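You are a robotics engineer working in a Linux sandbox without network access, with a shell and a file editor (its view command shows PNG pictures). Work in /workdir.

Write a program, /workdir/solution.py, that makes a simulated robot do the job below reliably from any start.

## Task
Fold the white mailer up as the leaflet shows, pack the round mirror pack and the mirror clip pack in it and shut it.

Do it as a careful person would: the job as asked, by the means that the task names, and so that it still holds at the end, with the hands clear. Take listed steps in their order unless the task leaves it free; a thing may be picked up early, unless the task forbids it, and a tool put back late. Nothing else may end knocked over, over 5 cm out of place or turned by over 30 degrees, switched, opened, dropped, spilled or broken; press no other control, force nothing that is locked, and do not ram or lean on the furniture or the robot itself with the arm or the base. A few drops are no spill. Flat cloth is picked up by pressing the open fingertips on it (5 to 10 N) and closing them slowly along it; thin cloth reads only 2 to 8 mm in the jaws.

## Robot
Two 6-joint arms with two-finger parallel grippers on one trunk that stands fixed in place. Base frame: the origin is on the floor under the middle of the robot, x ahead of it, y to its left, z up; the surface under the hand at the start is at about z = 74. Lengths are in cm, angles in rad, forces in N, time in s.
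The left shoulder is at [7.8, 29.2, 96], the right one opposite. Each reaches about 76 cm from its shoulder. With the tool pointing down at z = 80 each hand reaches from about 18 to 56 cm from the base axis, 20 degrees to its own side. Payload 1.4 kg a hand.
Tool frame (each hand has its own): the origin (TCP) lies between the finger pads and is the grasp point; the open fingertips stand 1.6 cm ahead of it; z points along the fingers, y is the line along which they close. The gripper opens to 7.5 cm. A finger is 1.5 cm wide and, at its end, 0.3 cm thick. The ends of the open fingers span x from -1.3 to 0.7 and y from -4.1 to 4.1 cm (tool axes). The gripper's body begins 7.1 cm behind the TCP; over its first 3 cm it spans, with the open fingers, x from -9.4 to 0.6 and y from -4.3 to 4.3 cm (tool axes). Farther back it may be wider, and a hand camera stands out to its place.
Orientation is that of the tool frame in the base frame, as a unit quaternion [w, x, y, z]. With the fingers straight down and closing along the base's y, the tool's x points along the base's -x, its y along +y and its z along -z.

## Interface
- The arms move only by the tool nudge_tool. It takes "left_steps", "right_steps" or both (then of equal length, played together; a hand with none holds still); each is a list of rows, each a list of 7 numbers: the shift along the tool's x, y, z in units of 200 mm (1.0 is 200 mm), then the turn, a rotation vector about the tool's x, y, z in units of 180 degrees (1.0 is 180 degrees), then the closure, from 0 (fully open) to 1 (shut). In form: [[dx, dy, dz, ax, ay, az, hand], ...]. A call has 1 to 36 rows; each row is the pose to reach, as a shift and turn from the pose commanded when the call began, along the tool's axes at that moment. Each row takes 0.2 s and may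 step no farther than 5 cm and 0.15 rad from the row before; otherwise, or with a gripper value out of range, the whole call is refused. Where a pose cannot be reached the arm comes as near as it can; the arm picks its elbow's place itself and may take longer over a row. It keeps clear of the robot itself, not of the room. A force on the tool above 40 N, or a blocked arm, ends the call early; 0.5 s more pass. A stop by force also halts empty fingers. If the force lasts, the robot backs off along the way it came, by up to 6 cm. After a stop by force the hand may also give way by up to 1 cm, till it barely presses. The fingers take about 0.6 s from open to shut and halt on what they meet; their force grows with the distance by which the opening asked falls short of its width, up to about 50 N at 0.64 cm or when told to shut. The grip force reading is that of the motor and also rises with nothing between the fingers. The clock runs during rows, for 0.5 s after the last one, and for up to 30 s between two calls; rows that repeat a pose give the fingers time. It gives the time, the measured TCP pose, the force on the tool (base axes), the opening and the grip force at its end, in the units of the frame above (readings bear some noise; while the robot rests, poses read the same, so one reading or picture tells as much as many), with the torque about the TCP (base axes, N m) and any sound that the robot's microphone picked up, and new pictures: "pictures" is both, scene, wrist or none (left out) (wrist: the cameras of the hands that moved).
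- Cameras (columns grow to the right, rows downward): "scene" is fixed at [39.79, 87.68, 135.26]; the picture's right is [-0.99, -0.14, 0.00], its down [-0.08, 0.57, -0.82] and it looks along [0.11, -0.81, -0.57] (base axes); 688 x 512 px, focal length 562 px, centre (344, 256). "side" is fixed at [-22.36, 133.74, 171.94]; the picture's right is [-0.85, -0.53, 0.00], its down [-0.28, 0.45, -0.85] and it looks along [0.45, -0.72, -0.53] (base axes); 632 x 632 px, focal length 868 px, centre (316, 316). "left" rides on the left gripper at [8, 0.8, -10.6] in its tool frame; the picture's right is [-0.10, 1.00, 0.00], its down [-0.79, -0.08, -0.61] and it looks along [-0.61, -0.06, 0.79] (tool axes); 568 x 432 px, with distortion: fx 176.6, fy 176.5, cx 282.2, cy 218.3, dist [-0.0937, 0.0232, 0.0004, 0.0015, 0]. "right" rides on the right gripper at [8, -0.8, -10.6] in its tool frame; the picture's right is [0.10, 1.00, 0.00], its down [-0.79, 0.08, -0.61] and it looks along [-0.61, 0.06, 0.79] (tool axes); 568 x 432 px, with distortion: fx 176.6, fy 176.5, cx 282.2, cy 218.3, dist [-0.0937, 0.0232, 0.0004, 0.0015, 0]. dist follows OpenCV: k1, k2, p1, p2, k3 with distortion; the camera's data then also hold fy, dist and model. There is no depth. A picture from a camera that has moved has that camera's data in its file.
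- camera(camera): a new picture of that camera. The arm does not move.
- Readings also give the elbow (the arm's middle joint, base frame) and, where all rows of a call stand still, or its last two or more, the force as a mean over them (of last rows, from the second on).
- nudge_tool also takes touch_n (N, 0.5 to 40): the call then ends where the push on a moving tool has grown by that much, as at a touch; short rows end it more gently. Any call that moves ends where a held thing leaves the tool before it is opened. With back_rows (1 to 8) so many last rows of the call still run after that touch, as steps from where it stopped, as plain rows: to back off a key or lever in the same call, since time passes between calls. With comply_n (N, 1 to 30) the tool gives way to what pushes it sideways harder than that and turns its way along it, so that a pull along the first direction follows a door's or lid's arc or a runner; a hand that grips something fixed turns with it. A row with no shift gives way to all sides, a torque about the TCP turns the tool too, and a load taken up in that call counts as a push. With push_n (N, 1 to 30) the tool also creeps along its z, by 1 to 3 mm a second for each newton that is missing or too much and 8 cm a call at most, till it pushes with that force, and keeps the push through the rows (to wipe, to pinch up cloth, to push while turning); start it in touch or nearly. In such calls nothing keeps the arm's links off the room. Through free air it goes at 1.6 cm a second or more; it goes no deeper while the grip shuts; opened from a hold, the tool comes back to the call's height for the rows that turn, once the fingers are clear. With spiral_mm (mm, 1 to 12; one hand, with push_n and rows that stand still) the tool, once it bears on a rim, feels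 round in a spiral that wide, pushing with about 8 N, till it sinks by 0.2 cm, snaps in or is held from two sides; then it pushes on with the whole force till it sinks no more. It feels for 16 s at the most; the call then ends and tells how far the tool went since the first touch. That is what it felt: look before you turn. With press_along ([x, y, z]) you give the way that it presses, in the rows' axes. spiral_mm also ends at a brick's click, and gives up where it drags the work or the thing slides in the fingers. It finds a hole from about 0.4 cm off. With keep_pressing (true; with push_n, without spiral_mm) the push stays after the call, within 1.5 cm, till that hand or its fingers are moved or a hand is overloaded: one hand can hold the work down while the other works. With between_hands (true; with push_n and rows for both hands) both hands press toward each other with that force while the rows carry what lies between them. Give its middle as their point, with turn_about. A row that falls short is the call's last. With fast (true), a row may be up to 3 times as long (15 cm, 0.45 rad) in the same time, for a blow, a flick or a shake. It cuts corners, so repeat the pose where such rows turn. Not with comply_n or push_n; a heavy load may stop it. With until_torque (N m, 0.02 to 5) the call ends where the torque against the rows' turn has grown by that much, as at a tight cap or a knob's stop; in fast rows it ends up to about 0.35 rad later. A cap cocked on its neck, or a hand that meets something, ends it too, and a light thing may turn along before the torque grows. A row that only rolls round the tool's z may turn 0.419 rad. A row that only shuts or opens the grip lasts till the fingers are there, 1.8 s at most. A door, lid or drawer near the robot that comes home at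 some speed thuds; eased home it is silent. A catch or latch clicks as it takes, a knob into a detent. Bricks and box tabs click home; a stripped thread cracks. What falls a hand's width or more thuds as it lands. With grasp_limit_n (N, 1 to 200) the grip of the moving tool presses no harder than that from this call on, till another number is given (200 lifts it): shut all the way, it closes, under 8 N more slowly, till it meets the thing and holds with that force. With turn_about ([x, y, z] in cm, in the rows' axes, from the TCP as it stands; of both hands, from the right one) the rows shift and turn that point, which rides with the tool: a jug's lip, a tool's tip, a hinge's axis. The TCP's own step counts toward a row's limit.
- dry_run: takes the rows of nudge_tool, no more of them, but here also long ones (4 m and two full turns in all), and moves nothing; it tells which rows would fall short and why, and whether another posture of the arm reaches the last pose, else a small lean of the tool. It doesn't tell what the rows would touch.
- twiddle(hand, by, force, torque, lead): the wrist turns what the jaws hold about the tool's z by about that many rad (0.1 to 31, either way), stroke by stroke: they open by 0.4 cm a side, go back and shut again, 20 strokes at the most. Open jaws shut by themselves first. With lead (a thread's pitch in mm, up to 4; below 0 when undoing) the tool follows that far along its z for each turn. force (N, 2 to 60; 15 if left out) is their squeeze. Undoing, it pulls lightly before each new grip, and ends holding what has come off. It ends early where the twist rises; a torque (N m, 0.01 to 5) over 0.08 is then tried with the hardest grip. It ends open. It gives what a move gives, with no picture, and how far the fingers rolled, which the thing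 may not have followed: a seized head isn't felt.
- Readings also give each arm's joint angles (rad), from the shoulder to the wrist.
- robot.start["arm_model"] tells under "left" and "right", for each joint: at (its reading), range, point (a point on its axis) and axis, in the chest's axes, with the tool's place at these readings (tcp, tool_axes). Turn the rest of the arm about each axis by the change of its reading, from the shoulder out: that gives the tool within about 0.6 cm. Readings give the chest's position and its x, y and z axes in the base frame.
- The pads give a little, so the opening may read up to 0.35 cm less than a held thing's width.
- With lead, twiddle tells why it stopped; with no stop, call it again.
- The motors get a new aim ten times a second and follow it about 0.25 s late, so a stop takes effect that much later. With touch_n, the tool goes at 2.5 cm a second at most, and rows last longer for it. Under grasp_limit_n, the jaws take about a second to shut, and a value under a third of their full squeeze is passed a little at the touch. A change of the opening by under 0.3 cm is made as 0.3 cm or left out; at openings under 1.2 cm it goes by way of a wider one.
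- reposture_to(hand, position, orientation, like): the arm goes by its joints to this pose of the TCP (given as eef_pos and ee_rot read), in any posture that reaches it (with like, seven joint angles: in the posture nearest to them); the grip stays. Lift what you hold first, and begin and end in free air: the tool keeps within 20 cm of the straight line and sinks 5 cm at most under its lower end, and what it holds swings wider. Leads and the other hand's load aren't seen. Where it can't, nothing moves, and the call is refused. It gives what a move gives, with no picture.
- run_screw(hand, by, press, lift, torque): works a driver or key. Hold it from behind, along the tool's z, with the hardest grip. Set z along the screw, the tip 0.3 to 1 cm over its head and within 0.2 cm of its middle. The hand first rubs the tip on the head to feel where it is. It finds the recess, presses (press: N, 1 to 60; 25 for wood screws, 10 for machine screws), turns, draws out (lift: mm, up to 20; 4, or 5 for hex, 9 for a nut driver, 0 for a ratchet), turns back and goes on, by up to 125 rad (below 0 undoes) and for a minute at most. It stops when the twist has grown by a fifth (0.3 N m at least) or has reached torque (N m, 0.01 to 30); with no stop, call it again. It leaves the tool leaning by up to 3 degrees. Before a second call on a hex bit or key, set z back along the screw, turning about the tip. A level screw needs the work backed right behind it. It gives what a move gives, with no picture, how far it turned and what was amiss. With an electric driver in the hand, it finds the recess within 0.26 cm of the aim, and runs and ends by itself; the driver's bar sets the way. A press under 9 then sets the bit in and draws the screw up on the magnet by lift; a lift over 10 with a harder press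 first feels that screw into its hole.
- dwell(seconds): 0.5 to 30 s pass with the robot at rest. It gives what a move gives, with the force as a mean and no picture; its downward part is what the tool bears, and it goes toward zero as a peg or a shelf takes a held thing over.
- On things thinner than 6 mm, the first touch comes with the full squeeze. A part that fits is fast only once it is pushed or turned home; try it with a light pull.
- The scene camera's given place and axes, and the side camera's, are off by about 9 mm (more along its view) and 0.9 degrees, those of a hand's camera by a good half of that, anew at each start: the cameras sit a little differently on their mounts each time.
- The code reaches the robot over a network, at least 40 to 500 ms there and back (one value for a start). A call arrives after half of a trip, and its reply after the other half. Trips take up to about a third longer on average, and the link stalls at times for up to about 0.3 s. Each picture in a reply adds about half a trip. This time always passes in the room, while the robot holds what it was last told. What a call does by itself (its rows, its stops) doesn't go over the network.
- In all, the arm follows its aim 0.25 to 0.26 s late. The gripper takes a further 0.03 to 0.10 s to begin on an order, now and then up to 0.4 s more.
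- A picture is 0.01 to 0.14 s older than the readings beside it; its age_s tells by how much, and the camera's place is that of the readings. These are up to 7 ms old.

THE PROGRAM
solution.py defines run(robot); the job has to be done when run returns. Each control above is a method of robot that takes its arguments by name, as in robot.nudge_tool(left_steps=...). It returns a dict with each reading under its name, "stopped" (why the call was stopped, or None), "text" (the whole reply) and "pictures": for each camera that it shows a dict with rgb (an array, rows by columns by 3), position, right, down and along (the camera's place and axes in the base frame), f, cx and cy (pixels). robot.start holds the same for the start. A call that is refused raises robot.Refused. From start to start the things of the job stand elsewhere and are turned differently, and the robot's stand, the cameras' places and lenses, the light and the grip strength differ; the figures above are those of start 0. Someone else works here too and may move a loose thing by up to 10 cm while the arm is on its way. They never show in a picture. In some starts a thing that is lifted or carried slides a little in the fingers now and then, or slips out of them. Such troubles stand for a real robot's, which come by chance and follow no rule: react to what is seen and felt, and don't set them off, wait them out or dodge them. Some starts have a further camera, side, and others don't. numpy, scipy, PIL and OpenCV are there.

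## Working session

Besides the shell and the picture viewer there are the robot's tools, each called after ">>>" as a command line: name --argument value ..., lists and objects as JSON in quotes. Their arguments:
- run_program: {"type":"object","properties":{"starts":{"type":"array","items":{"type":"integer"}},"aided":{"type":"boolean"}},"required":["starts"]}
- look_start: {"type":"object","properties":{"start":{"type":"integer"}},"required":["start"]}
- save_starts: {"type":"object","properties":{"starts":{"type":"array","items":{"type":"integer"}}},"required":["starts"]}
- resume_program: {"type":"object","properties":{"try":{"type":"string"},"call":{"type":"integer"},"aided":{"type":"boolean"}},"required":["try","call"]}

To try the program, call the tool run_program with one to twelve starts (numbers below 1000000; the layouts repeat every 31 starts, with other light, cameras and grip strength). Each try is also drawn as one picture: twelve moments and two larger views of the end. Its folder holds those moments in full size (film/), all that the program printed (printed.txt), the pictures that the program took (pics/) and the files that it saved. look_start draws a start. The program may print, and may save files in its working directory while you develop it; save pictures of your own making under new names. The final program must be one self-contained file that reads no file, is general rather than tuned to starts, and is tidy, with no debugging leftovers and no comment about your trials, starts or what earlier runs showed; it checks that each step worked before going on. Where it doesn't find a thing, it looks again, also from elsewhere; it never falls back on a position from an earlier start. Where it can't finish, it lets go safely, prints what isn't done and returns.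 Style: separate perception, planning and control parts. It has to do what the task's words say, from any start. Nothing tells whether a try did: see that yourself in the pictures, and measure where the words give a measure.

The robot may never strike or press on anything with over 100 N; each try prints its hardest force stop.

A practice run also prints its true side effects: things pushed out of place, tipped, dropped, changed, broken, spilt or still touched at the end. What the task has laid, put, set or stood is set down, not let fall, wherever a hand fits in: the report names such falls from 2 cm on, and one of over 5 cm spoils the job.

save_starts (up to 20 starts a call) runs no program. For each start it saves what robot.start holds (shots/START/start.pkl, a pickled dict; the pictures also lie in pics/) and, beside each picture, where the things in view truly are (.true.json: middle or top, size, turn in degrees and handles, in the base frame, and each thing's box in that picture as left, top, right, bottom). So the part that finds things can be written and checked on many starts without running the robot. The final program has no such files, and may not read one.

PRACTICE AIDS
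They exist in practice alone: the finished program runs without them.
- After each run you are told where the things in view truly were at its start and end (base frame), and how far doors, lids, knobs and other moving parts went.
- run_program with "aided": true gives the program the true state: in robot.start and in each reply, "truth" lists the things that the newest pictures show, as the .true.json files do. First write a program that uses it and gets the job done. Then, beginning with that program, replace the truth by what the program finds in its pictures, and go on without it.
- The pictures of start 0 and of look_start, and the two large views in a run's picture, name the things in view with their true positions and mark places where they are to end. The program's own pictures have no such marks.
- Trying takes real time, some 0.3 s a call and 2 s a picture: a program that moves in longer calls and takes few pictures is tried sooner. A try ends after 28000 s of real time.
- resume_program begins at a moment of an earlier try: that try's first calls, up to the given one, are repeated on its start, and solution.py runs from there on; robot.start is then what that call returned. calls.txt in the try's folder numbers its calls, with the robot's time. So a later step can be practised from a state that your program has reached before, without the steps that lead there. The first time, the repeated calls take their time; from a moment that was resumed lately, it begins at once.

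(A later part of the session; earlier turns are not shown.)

```bash
cd /workdir && sed -n 1,215p ops.py
```

```text
from geo import *
Z=np.array([0,0,1.])
def wingpose(bw,l,w,ps,out=0,off=0,s=1):
    n='llw' if s>0 else 'rlw'; F=frames({'bw':bw,'l':l,n:w})[n]; psi=np.radians(ps)
    R=F[:3,:3]@tool([np.sin(psi),-s*np.cos(psi),0],[0,0,-s])
    return dict(p=ap(F,[20.5,12.0*s,.15+off])-out*R[:,2],R=R)

def guard(f):
    def run(robot):
        try: f(robot)
        except RuntimeError as e:
            import traceback,sys
            if ctl.FAKE is not None: raise
            print(e,[x.lineno for x in traceback.extract_tb(sys.exc_info()[2])[1:]])
        ctl.LAST.mark('end')
    return run
import ctl
def A(b=None,*pose,**k):
    if ctl.FAKE is not None:
        ctl.FAKE.update(k)
        if pose: b.B=T(Rz(pose[2]),[pose[0],pose[1],74])
def hold(b,h,p,R,F=12,g=1,z=4,z1=0):
    b.go(**{h:[W(p=[*p,z],R=R,g=g),W(p=[*p,z1+1.2],v=1),W(p=[*p,z1],v=.4),W(F=[0,0,-F],v=1)]})
def unhold(b,h,z=4): b.go(**{h:[W(F=[0,0,0],v=1),W(d=[0,0,z])]})
def drag(b,X,y,yaw,F=10,P=((0,8.5),(0,-8.5)),R=(ori(-30,-45,12),ori(30,45,12)),z=5):
    Bn=T(Rz(yaw),[X,y,74]); P={h:np.array([*p,0.]) for h,p in zip(H,P)}; B0=b.B; R={h:B0[:3,:3].T@r for h,r in zip(H,R)}
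    b.go(**{h:[W(p=P[h]+z*Z,R=R[h],g=1),W(p=P[h]+1.2*Z,v=1.5),W(p=P[h],v=.4),W(F=-F*Z,v=1)] for h in H})
    t0={h:b.tip(h)*[1,1,0] for h in H}; D=inv(B0)@Bn; tg={h:ap(D,t0[h]) for h in H}; off={h:np.zeros(3) for h in H}
    for k in range(4):
        e={h:(tg[h]-b.tip(h))*[1,1,0] for h in H}; b.log(' drag',*[e[h][:2] for h in H])
        if max(np.linalg.norm(e[h]) for h in H)<.6: break
        u={h:e[h]/max(np.linalg.norm(e[h]),.6)*(.5+.1*k)*F for h in H}
        b.go(**{h:[W(F=u[h]-F*Z),W(p=tg[h],F=u[h]-F*Z)] for h in H},step=.8)
    b.go(**{h:[W(p=b.tip(h)*[1,1,0],F=-F*Z,v=1),W(F=0*Z,v=1),W(d=z*Z)] for h in H})
def edgeR(h,o,side,lam=1.5):
    """side>0: top leans to the hand's own side (front wall) or toward the robot"""
    o3=np.array([*o,0.]); s=1 if h=='left' else -1
    if abs(o[1])>.5: t=np.array([1,0,0]); y=[0,1,0]
    else: t=np.array([0,-s,0]); y=[s,0,0]
    return rv(np.cross(Z,o3)*np.radians(lam))@tool(-Z+t*np.tan(np.radians(side)),y)
def pinch(b,h,c,o,L,side,ang,dn=15,sq=12,gap=.5,z=3):
    R=edgeR(h,o,side); c=np.array([*c,0.]); o=np.array([*o,0.]); x=-.3-np.clip(R[2,0]*5,-.7,.7); sg=np.sign(R[:,1]@o); pm=np.array([x,0,1.6]); out=[]
    def go(*w,**k):
        b.go(**{h:list(w)},**k); w=b.last[h+'_opening']/2
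        out.append('%.2f,%.2f|%.2f,%.2f'%(*((b.tip(h,[x,w*sg,1.6])-c)@np.c_[o,Z]),*((b.tip(h,[x,-w*sg,1.6])-c)@np.c_[o,Z])))
    m=c+o*(L+gap-3.75); aim=m.copy(); b.go(**{h:W(pt=pm,p=m+z*Z,R=R,g=0)})
    for k in range(3):
        go(W(pt=pm,p=aim+Z,v=1),W(pt=pm,p=aim,v=.4),W(F=-dn*Z,v=1)); e=(b.tip(h,pm)-m)@o
        if abs(e)<.2 or k==2: break
        aim-=e*o; b.go(**{h:[W(F=0*Z,v=1.5),W(d=1.5*Z,v=1)]})
    go(W(g=(gap+e+.3)/7.5,F=-dn*Z),hold=4,grasp_limit_n=30)
    go(W(g=.35,F=-dn*Z),hold=3,grasp_limit_n=sq); w=b.last[h+'_opening']/2
    if 2*w<L-1 and ctl.FAKE is None:
        b.log('P miss',*out); b.go(**{h:[W(F=0*Z,v=1.5),W(d=2*Z,v=1)]}); return pinch(b,h,c[:2],o[:2],L,side,ang,dn,sq,gap+.35,z)
    pi=np.array([x,-w*sg,1.6]); p=ap(inv(b.B)@b.mem['goal'][h],pi); p[2]=.1
    go(*[W(pt=pi,p=p,R=rv(np.cross(o,Z)*np.radians(a))@R,F=-dn*Z,v=.25 if a<4 else 1.3) for a in [3,*np.linspace(0,ang,int(ang/6)+2)[1:]]],turn=.11)
    b.log('P',*out); return pi
def wing(b):
    b.go(right=W(p=[-4,-16,6],R=ori(90,0,25)))
    pinch(b,'left',(21,9.72),(0,1),5.63,30,45)
    b.go(left=[W(g=0,F=[0,0,-12]),W(F=[0,0,0],v=1),W(d=[0,4,3],v=1)]); b.go(left=W(d=[0,3,4],R=edgeR('left',(0,1),30)))
def backwall(b,top=158,dbg=True):
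    hold(b,'right',(-2,-3),ori(90,10,30),F=16)
    P=wingpose; R=P(0,0,30,4)['R']; lo=np.array([-.3,-1.9*np.sign(R[2,1]),1.6])
    b.go(left=[W(pt=lo,p=[21,17,3],R=R,g=.5),W(pt=lo,p=[21,16.5,.7],v=1),W(pt=lo,p=[20.7,13.6,.7],v=.7),W(**P(0,0,30,4,0,1.2),v=.7)])
    b.go(left=W(**P(0,0,30,4),g=1),hold=8,grasp_limit_n=25); b.state('left')
    def wp(bw,l,w,ps,Mb,Ml):
        f=(Mb-Ml)/.067; t=np.radians(bw); F=f*np.array([-np.sin(t),0,np.cos(t)]); x=P(bw,l,w,ps); x['p']=x['p']+.06*F
        return W(**x,F=F,M=[0,-Ml+f*.071*np.cos(np.radians(l)),0],v=1)
    b.go(left=[wp(bw,3,np.interp(bw,[40,100],[30,10]),np.interp(bw,[0,100],[4,-28]),.1+bw/300,.05+bw/600) for bw in (15,30,45,60,75,90,102)])
    if dbg: b.state('left'); tframe(b,('side','left'))
    for bw in (115,128,top):
        b.go(left=wp(bw,105-bw,10,-28,.1+bw/350,(105-bw)/220))
        if dbg: b.state('left'); tframe(b,('side','left'))
    b.call('dwell',seconds=25)
    b.go(left=[wp(120,-24,10,-28,.2,0),wp(100,-18,10,-25,0,0),wp(86,-15,10,-22,0,0)])
    b.go(left=W(g=.4),hold=3); b.go(left=W(**P(86,-15,10,-22,6)),step=1.5); unhold(b,'right'); b.go(right=W(p=[-3,-12,10],R=ori(90,60,25)))
def frontwall(b):
    b.go(right=W(p=[0,-14,10],R=ori(90,70,25),g=1),left=W(p=[-6,16,10],R=edgeR('left',(-1,0),20),g=0))
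    pinch(b,'left',(-6.65,4),(-1,0),6.65,20,36,gap=.8,sq=16); b.call('dwell',seconds=10); tframe(b,('left',))
    b.go(left=[W(g=0,F=[0,0,-12]),W(F=[0,0,0],v=1),W(d=[-1.5,0,2.5],v=1),W(d=[-2,2,3],R=edgeR('left',(-1,0),25))]); b.B=tframe(b,('left','side'))
def sweep(b,t0,top,y=3.5):
    first=top<110; Fh=17
    hold(b,'right',(-.5,-7) if first else (2,-7.8),ori(90,85,25),F=Fh)
    def wp(t,h=None,out=0,v=1,k=1):
        lam,g,f,c=[np.interp(t,[10,45,65,85,105,125,145],x) for x in ([22,22,20,15,10,5,5],[0,0,.2,.35,.35,.35,.35],[3,4,5.5,6.5,7.5,8,9],[3,2,2,4,4,2,0])]
        f*=k*min(1,(t-t0)/15); c*=k; h=1.1 if h is None else h
        u=np.array([-np.cos(np.radians(t)),0,np.sin(np.radians(t))]); n=np.array([u[2],0,-u[0]]); F=f*n-c*u
        a=np.radians(max(t,90-lam)); p=np.array([-6.65-out,y,.15])+6.65*u-.15*n-h*np.array([-np.cos(a),0,np.sin(a)])
        return W(pt=[.3,-3.75*(1-g),1.6],p=p+.06*F,R=edgeR('left',(-1,0),33,lam),g=g,F=F,v=v)
    def both(w): b.go(left=w,right=[W(F=[-.6*x['F'][0],0,-Fh]) for x in w])
    b.go(left=[wp(t0,-2,1.2,3,0),wp(t0,1,.8,.7,0)]); b.state('left')
    both([wp(t0,v=.4),wp(t0+4,v=.3)]+[wp(t,v=.6 if t<40 else 1) for t in np.linspace(t0+15,top,6)]); b.state('left'); tframe(b,('side','left'))
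    b.call('dwell',seconds=3 if first else 25)
    both([wp(top*u,k=k) for u,k in ((.88,.5),(.74,.1),(.6,0),(.48,0))]); b.go(left=W(d=[-1,1,4])); unhold(b,'right',9); b.B=tframe(b,('side','left'))
def sides(s): return ('left','right','l') if s>0 else ('right','left','r')
def so(s,yaw,az,tl): return ori(s*yaw,s*az,tl)
def ear(b,s,back,top=135,dwell=15):
    h,o,n=sides(s); k=n+('be' if back else 'fe'); A0=dict(b.ang); t0=A0.get(k,0); A0.update(fw=86,bw=85)
    ts=[-45,0,60,135]; O=np.array([(40,-80,40),(60,-90,35),(65,-90,28),(60,-45,22)] if back else [(55,0,15),(58,-15,16),(60,-70,15),(55,-100,12)],float)
    def wp(t,f=1,off=0,v=1.2):
        w=(t-t0)/(140-t0); a={**A0,k:t}; R=so(s,*[np.interp(t,ts,c) for c in O.T]); N=frames(a)[k][:3,2]; F=f*(.4+1.4*w)*N
        r=np.interp(t,ts,[4.8,4.8,4.4,3.9])
        return W(p=touch(h,k,a,((6.65+3.2)*(1 if back else -1),s*(10.5+r)),R)-off*N+.08*F,R=R,g=1,F=F,v=v)
    x=wp(t0,0,1.2,v=1.5); out=np.array([0,4.5*s,0]) if back else 4.5*Z
    b.go(**{h:[{**x,'p':x['p']+out+(np.array([-7,2*s,6]) if back else 0),'v':3},{**x,'p':x['p']+out},x]})
    for ta,tb in ((t0+10,30),(50,top)):
        b.go(**{h:[wp(t) for t in np.linspace(ta,tb,6)]}); b.state(h); tframe(b,('side',h))
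    b.call('dwell',seconds=dwell)
    x=wp(top*.5,0,.7); b.go(**{h:[wp(top*.85,.5),wp(top*.68,0),x,{**x,'p':x['p']+[-2*back,2*s,6]}]})
def wallback(b,t=79,y=3.5):
    R=edgeR('left',(-1,0),25,0); p=touch('left','fw',{'fw':t},(-11.8,y),R,1,inner=True); p0=p+[3.5,0,0]
    b.go(left=[W(p=p0+4*Z,R=R,g=1),W(p=p0,v=1.5),W(p=p,v=.8)]); b.state('left'); tframe(b,('side','left')); b.go(left=[W(p=p0,v=1),W(p=p0+5*Z)])
def roll_plan(s,b0,A0):
    h,o,n=sides(s); A_,B_=('f+','f-')[::s]; out=[]
    for al,be,r,tl,wmax in ((0,b0,5.2,50,0),(3,b0+20,5.2,50,0),(10,58,5.2,45,0),(24,74,5.1,40,2),(43,86,5,35,5),(62,98,5,30,7.4),(75,116,4.9,24,7.4),(80,140,4.8,17,7.4),(83,163,4.6,10,7.4),(88,178,4.5,3,7.4)):
        a={**A0,n+'ow':al,n+'wt':be*(.25+.25*(be/180)**2),n+'iw':be*(.75-.25*(be/180)**2)}; R=Ry(-8)@so(s,0,-90,tl); F=frames(a); ys=np.array([0,s,0.])
        pB=touch(h,n+'iw',a,(-.5,s*(18.21+r)),R,1,(B_,)); N=F[n+'ow'][:3,2]
        w=float(np.clip(-((pB-ap(F[n+'ow'],[0,s*12,0]))@N)/((R@ys)@N),0,wmax)) if al>20 else 0
        fn=(9+.07*be)/r; Fv=-fn*F[n+'ow'][:3,1]*s if be<125 else np.array([0,-1.5*s,-fn*np.sin(np.radians(be))])
        out.append((W(pt=[-.3,-s*w/2,1.6],p=pB+.08*Fv,R=R,g=1-w/7.5,F=Fv,v=1),a))
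    return out
def sidelift(b,s):
    h,o,n=sides(s); pinch(b,h,(0,18.21*s),(0,s),6.44,16,37,gap=.7,sq=16); tframe(b,('side',h)); b.call('dwell',seconds=5)
    b.go(**{h:[W(g=0,F=[0,0,-12]),W(F=[0,0,0],v=1),W(d=[0,2*s,2.5],v=1),W(d=[0,8*s,4],R=so(s,0,-90,0))]}); b.B=tframe(b,('side',h))
def roll(b,s):
    h,o,n=sides(s); b0=b.ang.get(n+'iw',10)+b.ang.get(n+'wt',10); P=[x for x,a in roll_plan(s,b0,dict(b.ang))]; x=P[0]; p=x['p']*[1,1,0]+max(.6,x['p'][2])*Z
    b.go(**{h:[{**x,'p':p+[0,4*s,4],'v':3},{**x,'p':p+[0,2.5*s,0]},{**x,'p':p}]},grasp_limit_n=30)
    b.go(**{h:P[1:5]}); b.state(h); tframe(b,('side',h))
    b.go(**{h:P[5:-1]}); b.state(h); tframe(b,('side',h))
def seat(b,s):
    h,o,n=sides(s); R=Ry(-8)@so(s,0,-90,2); go=lambda *w,**k: b.go(**{h:list(w)},**k)
    go(W(g=.55,p=[-.3,10.1*s,2.5],R=R,v=.8),W(p=[-.3,10.1*s,.8],v=.6))
    go(W(p=[-.3,10.5*s,.8],g=.85,n=8),W(g=1,n=3),hold=6,grasp_limit_n=45); b.state(h,'pinch'); tframe(b,('side',h))
    go(W(v=1),hold=8,grasp_limit_n=7); go(W(F=-10*Z,v=1),hold=5); go(W(F=-10*Z,v=1),hold=8,grasp_limit_n=4); b.state(h,'sunk')
    go(W(v=1)); go(W(g=.6),hold=3); go(W(p=[0,10.35*s,9.5],v=1.5)); go(W(g=1),hold=8,grasp_limit_n=20); tframe(b,('side',h))
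    go(W(p=[0,10.45*s,7.1],v=.5),W(F=-20*Z,v=.7)); b.state(h,'press'); go(W(v=1.5),W(d=4*Z))
TRAY=dict(fw=89,bw=89,lfe=90,lbe=90,rfe=90,rbe=90,low=90,lwt=90,liw=90,row=90,rwt=90,riw=90)
def aim(s,az,el,roll=0):
    """fingers toward azimuth az (left hand; mirrored for s<0), el below the horizontal, camera below"""
    return Rz(s*az)@Ry(el-90)@DOWN@Rz(s*roll)
def wingfold(s,l,t,r=4.2,out=0,back=0,lt=None):
    n='llw' if s>0 else 'rlw'; F=frames({'bw':89,'l':l,n:t}); lt=l if lt is None else lt
    R=aim(s,-78,21); R=Ry(np.clip(-lt+1,-10,10))@R; w=np.interp(t,[0,60,100,130,180],[3,5.8,5.6,3.9,.6]); sg=-np.sign(R[0,1])
    return dict(pt=[-.3,sg*w/2,1.6],p=ap(F[n],[20.3,s*(9.72+r),-back-np.interp(t,[0,60,110],[.5,.3,0])])+[0,s*out,0],R=R,g=1-w/7.5)
def rimhold(b,s,F=14):
    h=sides(s)[0]; R=Ry(-12)@so(s,0,-90,30); p=np.array([-3.5,10.5*s,7.05])
    b.go(**{h:W(p=p+[0,3*s,5],R=R,g=1)},hold=5,grasp_limit_n=20); b.go(**{h:[W(p=p+1.2*Z,v=1.5),W(p=p,v=.4),W(F=-F*Z,v=1)]}); b.state(h,'rim')
def wingop(b,s,top=172,dwell=15):
    h,o,n=sides(s); l0=b.ang.get('l',-30); t0=b.ang.get(n+'lw',0); go=lambda *w,**k: b.go(**{h:list(w)},**k)
    def wp(t,l,f=1,**k):
        x=wingfold(s,l,t,**k); N=frames({'bw':89,'l':l,n+'lw':t})[n+'lw'][:3,2]; F=f*np.interp(t,[0,30,110,140,170],[.3,1.2,2.2,1.5,0])*N
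        if t>110: F=F*[0,1,0]
        return W(**{**x,'p':x['p']+.08*F},F=F,v=1)
    x=wp(t0,l0,0,back=1.5,out=4.5); go({**x,'p':x['p']+[-6,2*s,4],'v':3,'R':aim(s,-65,40)},{**x,'v':2},wp(t0,l0,0,back=1.5),grasp_limit_n=20)
    l1=max(l0+14,-8)
    for seg in (((t0+10,l0+7),(35,l0+13)),((55,(l0+15+l1)/2),(75,l1),(95,l1)),((115,l1),(135,l1)),((155,l1),(top,l1))):
        go(*[wp(t,l) for t,l in seg]); b.state(h); tframe(b,('side',h,o))
    b.call('dwell',seconds=dwell)
    go(*[wp(t,l1,0) for t in (150,130,110,95)]); go(wp(90,l1,0,out=6))
def lidpt(h,e,tf,uv,R,k='tf'):
    a={'bw':91,'l':89-e,'tf':tf}; return touch(h,k,a,uv,R),frames(a)
def swing(b,e1=22):
    e0=91-b.ang.get('l',0); w=[]
    for e in np.linspace(e0+8,e1,7):
        u=np.interp(e,[30,95],[1,0]); R=aim(1,-83+25*u,22+36*u); p,F=lidpt('left',e,0,(23.5,6),R,'l'); w.append(W(p=p,R=R,g=1,F=F['l'][:3,2]*np.interp(e,[20,e0],[1.1,0]),v=1.2))
    b.go(left=[{**w[0],'p':w[0]['p']+[0,9,0],'v':3},w[0]]); b.go(left=w[1:4]); b.state('left'); tframe(b,('side','left','right')); b.go(left=w[4:]); b.state('left'); tframe(b,('side','left','right'))
    b.go(left=[{**x,'F':0*Z} for x in w[-2:-5:-1]]+[W(d=[0,3,4])])
def tuckpath(b,y=1,r=4):
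    e0=89-b.ang['l']; R=aim(1,-55,52); go=lambda *w,**k: b.go(left=list(w),**k)
    def wp(e,tf,f=1,off=0):
        p,Fr=lidpt('left',e,tf,(26.32+r,y),R); c=[ap(Fr['l'],[13.37,0,.15]),ap(Fr['l'],[26.32,0,.15])]
        J=np.array([[-(p-x)[2],(p-x)[0]] for x in c])/100; M=f*.003*np.array([np.clip(.6*(e0-e)+4,0,32),.42*tf+7*(tf>5)])
        fx,fz=np.linalg.solve(J.T@J+np.eye(2)*1e-4,J.T@M); F=np.array([fx,0,fz])
        return W(p=p+.08*F-off*Fr['tf'][:3,2],R=R,g=1,F=F,v=.8)
    go({**wp(e0,0,0,3),'v':3},wp(e0,0,0,1))
    for seg in (((e0-10,3),(20,8),(12,14)),((12,30),(12,45)),((15,60),(19,75)),((25,86),(32,96)),((32,105),(32,114)),((24,110),(16,102))):
        go(*[wp(*x) for x in seg]); b.state('left'); tframe(b,('side','left','right'))

def pick(b,h,c,yaw,w,tilt=0):
    """base-frame grasp; yaw of the tool"""
    B=b.B; b.B=T(p=[0,0,74]); R=Rz(yaw)@Ry(tilt)@DOWN; go=lambda *w,**k: b.go(**{h:list(w)},**k); pt=np.array([-.6,0,.9]); p=np.array([*c[:2],1.1])
    go(W(pt=pt,p=p+9*Z,R=R,g=0),W(pt=pt,p=p+2*Z,v=1.5),W(pt=pt,p=p,v=.6)); b.state(h); go(W(g=1),hold=8,grasp_limit_n=25); b.state(h); go(W(d=2*Z,v=1),W(d=9*Z)); b.B=B
def place(b,h,c,yaw,w,tilt=0):
    R=Rz(yaw)@Ry(tilt)@DOWN; go=lambda *w,**k: b.go(**{h:list(w)},**k); pt=np.array([-.6,0,.9]); p=np.array([*c[:2],1.4])
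    go(W(pt=pt,p=p+10*Z,R=R),W(pt=pt,p=p+1.5*Z,v=1.5),W(pt=pt,p=p,F=-2*Z,v=.4)); b.state(h); go(W(g=1-(w+1.2)/7.5),hold=3); go(W(d=10*Z,v=2))
def wingclamp(s,l,t,el=25,out=0,off=0):
    n='llw' if s>0 else 'rlw'; F=frames({'bw':89,'l':l,n:t})[n]; e=np.radians(el); R=F[:3,:3]@tool([-np.sin(e),-s*np.cos(e),0],[0,0,-s])
    return dict(p=ap(F,[20.3,s*11.6,.15+off])-out*R[:,2],R=R)
def wingturn(b,s,top=102):
    h,o,n=sides(s); l0=b.ang.get('l',-30); t0=b.ang.get(n+'lw',0); go=lambda *w,**k: b.go(**{h:list(w)},**k); l1=-3
    x=wingclamp(s,l0,t0); R=Ry(np.clip(-l0+1,-10,10))@aim(s,-76+.7*t0,25); z=R[:,2]; p=x['p']
    go(W(p=p-8*z+[-5,0,3],R=aim(s,-60,40),g=.3),W(p=p-7*z,R=R),W(p=p,v=1.2)); b.state(h)
    go(W(**wingclamp(s,-10,22),g=.75,v=1)); go(W(g=1),hold=6,grasp_limit_n=12); b.state(h); tframe(b,('side',h,o))
    go(*[W(**wingclamp(s,l1,t),M=[0,0,s*.001*t],v=1.5) for t in np.linspace(35,top,5)]); b.state(h); tframe(b,('side',h,o)); b.call('dwell',seconds=4)
    go(*[W(**wingclamp(s,l1,t),v=2) for t in (90,75,60)]); go(W(g=.55),hold=2); go(W(**wingclamp(s,l1,60,out=6)))
def wingop(b,s,top=172,dwell=15):
    h,o,n=sides(s); l=b.ang.get('l',-8); t0=b.ang.get(n+'lw',55); go=lambda *w,**k: b.go(**{h:list(w)},**k)
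    def wp(t,f=1,**k):
        x=wingfold(s,l,t,**k); F=f*np.interp(t,[50,70,110,140,170],[.3,1.2,2.2,1.5,0])*np.array([0,-s,0])
        return W(**{**x,'p':x['p']+.08*F},F=F,v=1)
    go({**wp(t0,0,out=6),'v':3},wp(t0,0,out=1.2),grasp_limit_n=20)
    for seg in ((t0+10,80,95),(115,135),(155,top)):
        go(*[wp(t) for t in seg]); b.state(h); tframe(b,('side',h,o))
    b.call('dwell',seconds=dwell)
    go(*[wp(t,0) for t in (150,130,110,95)]); go(wp(90,0,out=6))
def floorhold(b,s): hold(b,sides(s)[0],(-3.5,5*s),so(-s,90,90,25),F=16,z=9)
def tow(b,X,y,yaw,h='right'):
    s=1 if h=='left' else -1; R=so(s,-90,-90,12); p=np.array([-6.5,4.5*s,4.]); go=lambda *w,**k: b.go(**{h:list(w)},**k)
    go(W(p=p+8*Z,R=R,g=.45),W(p=p,v=1.5)); go(W(g=1),hold=6,grasp_limit_n=20); b.state(h)
    b.B=T(Rz(yaw),[X,y,74]); go(W(p=p+.1*Z,R=R,v=1)); b.state(h); go(W(g=.45),hold=2); go(W(d=8*Z))
def frontstop(b,y=2.5):
    R=aim(-1,0,50); p=np.array([-7.25,y,2.5]); b.go(right=[W(p=p+[-2,0,6],R=R,g=0),W(p=p+[-1.5,0,0]),W(p=p,v=1)])
def backstop(b,y=-5):
    R=aim(-1,-84,42); p=touch('right','bw',{'bw':90},(9.5,y),R); b.go(right=[W(p=[-4,-20,8],R=aim(-1,-50,50),g=1),W(p=p+[2,-14,3],R=R),W(p=p+[2,0,0]),W(p=p+[.1,0,0],v=1)])
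```

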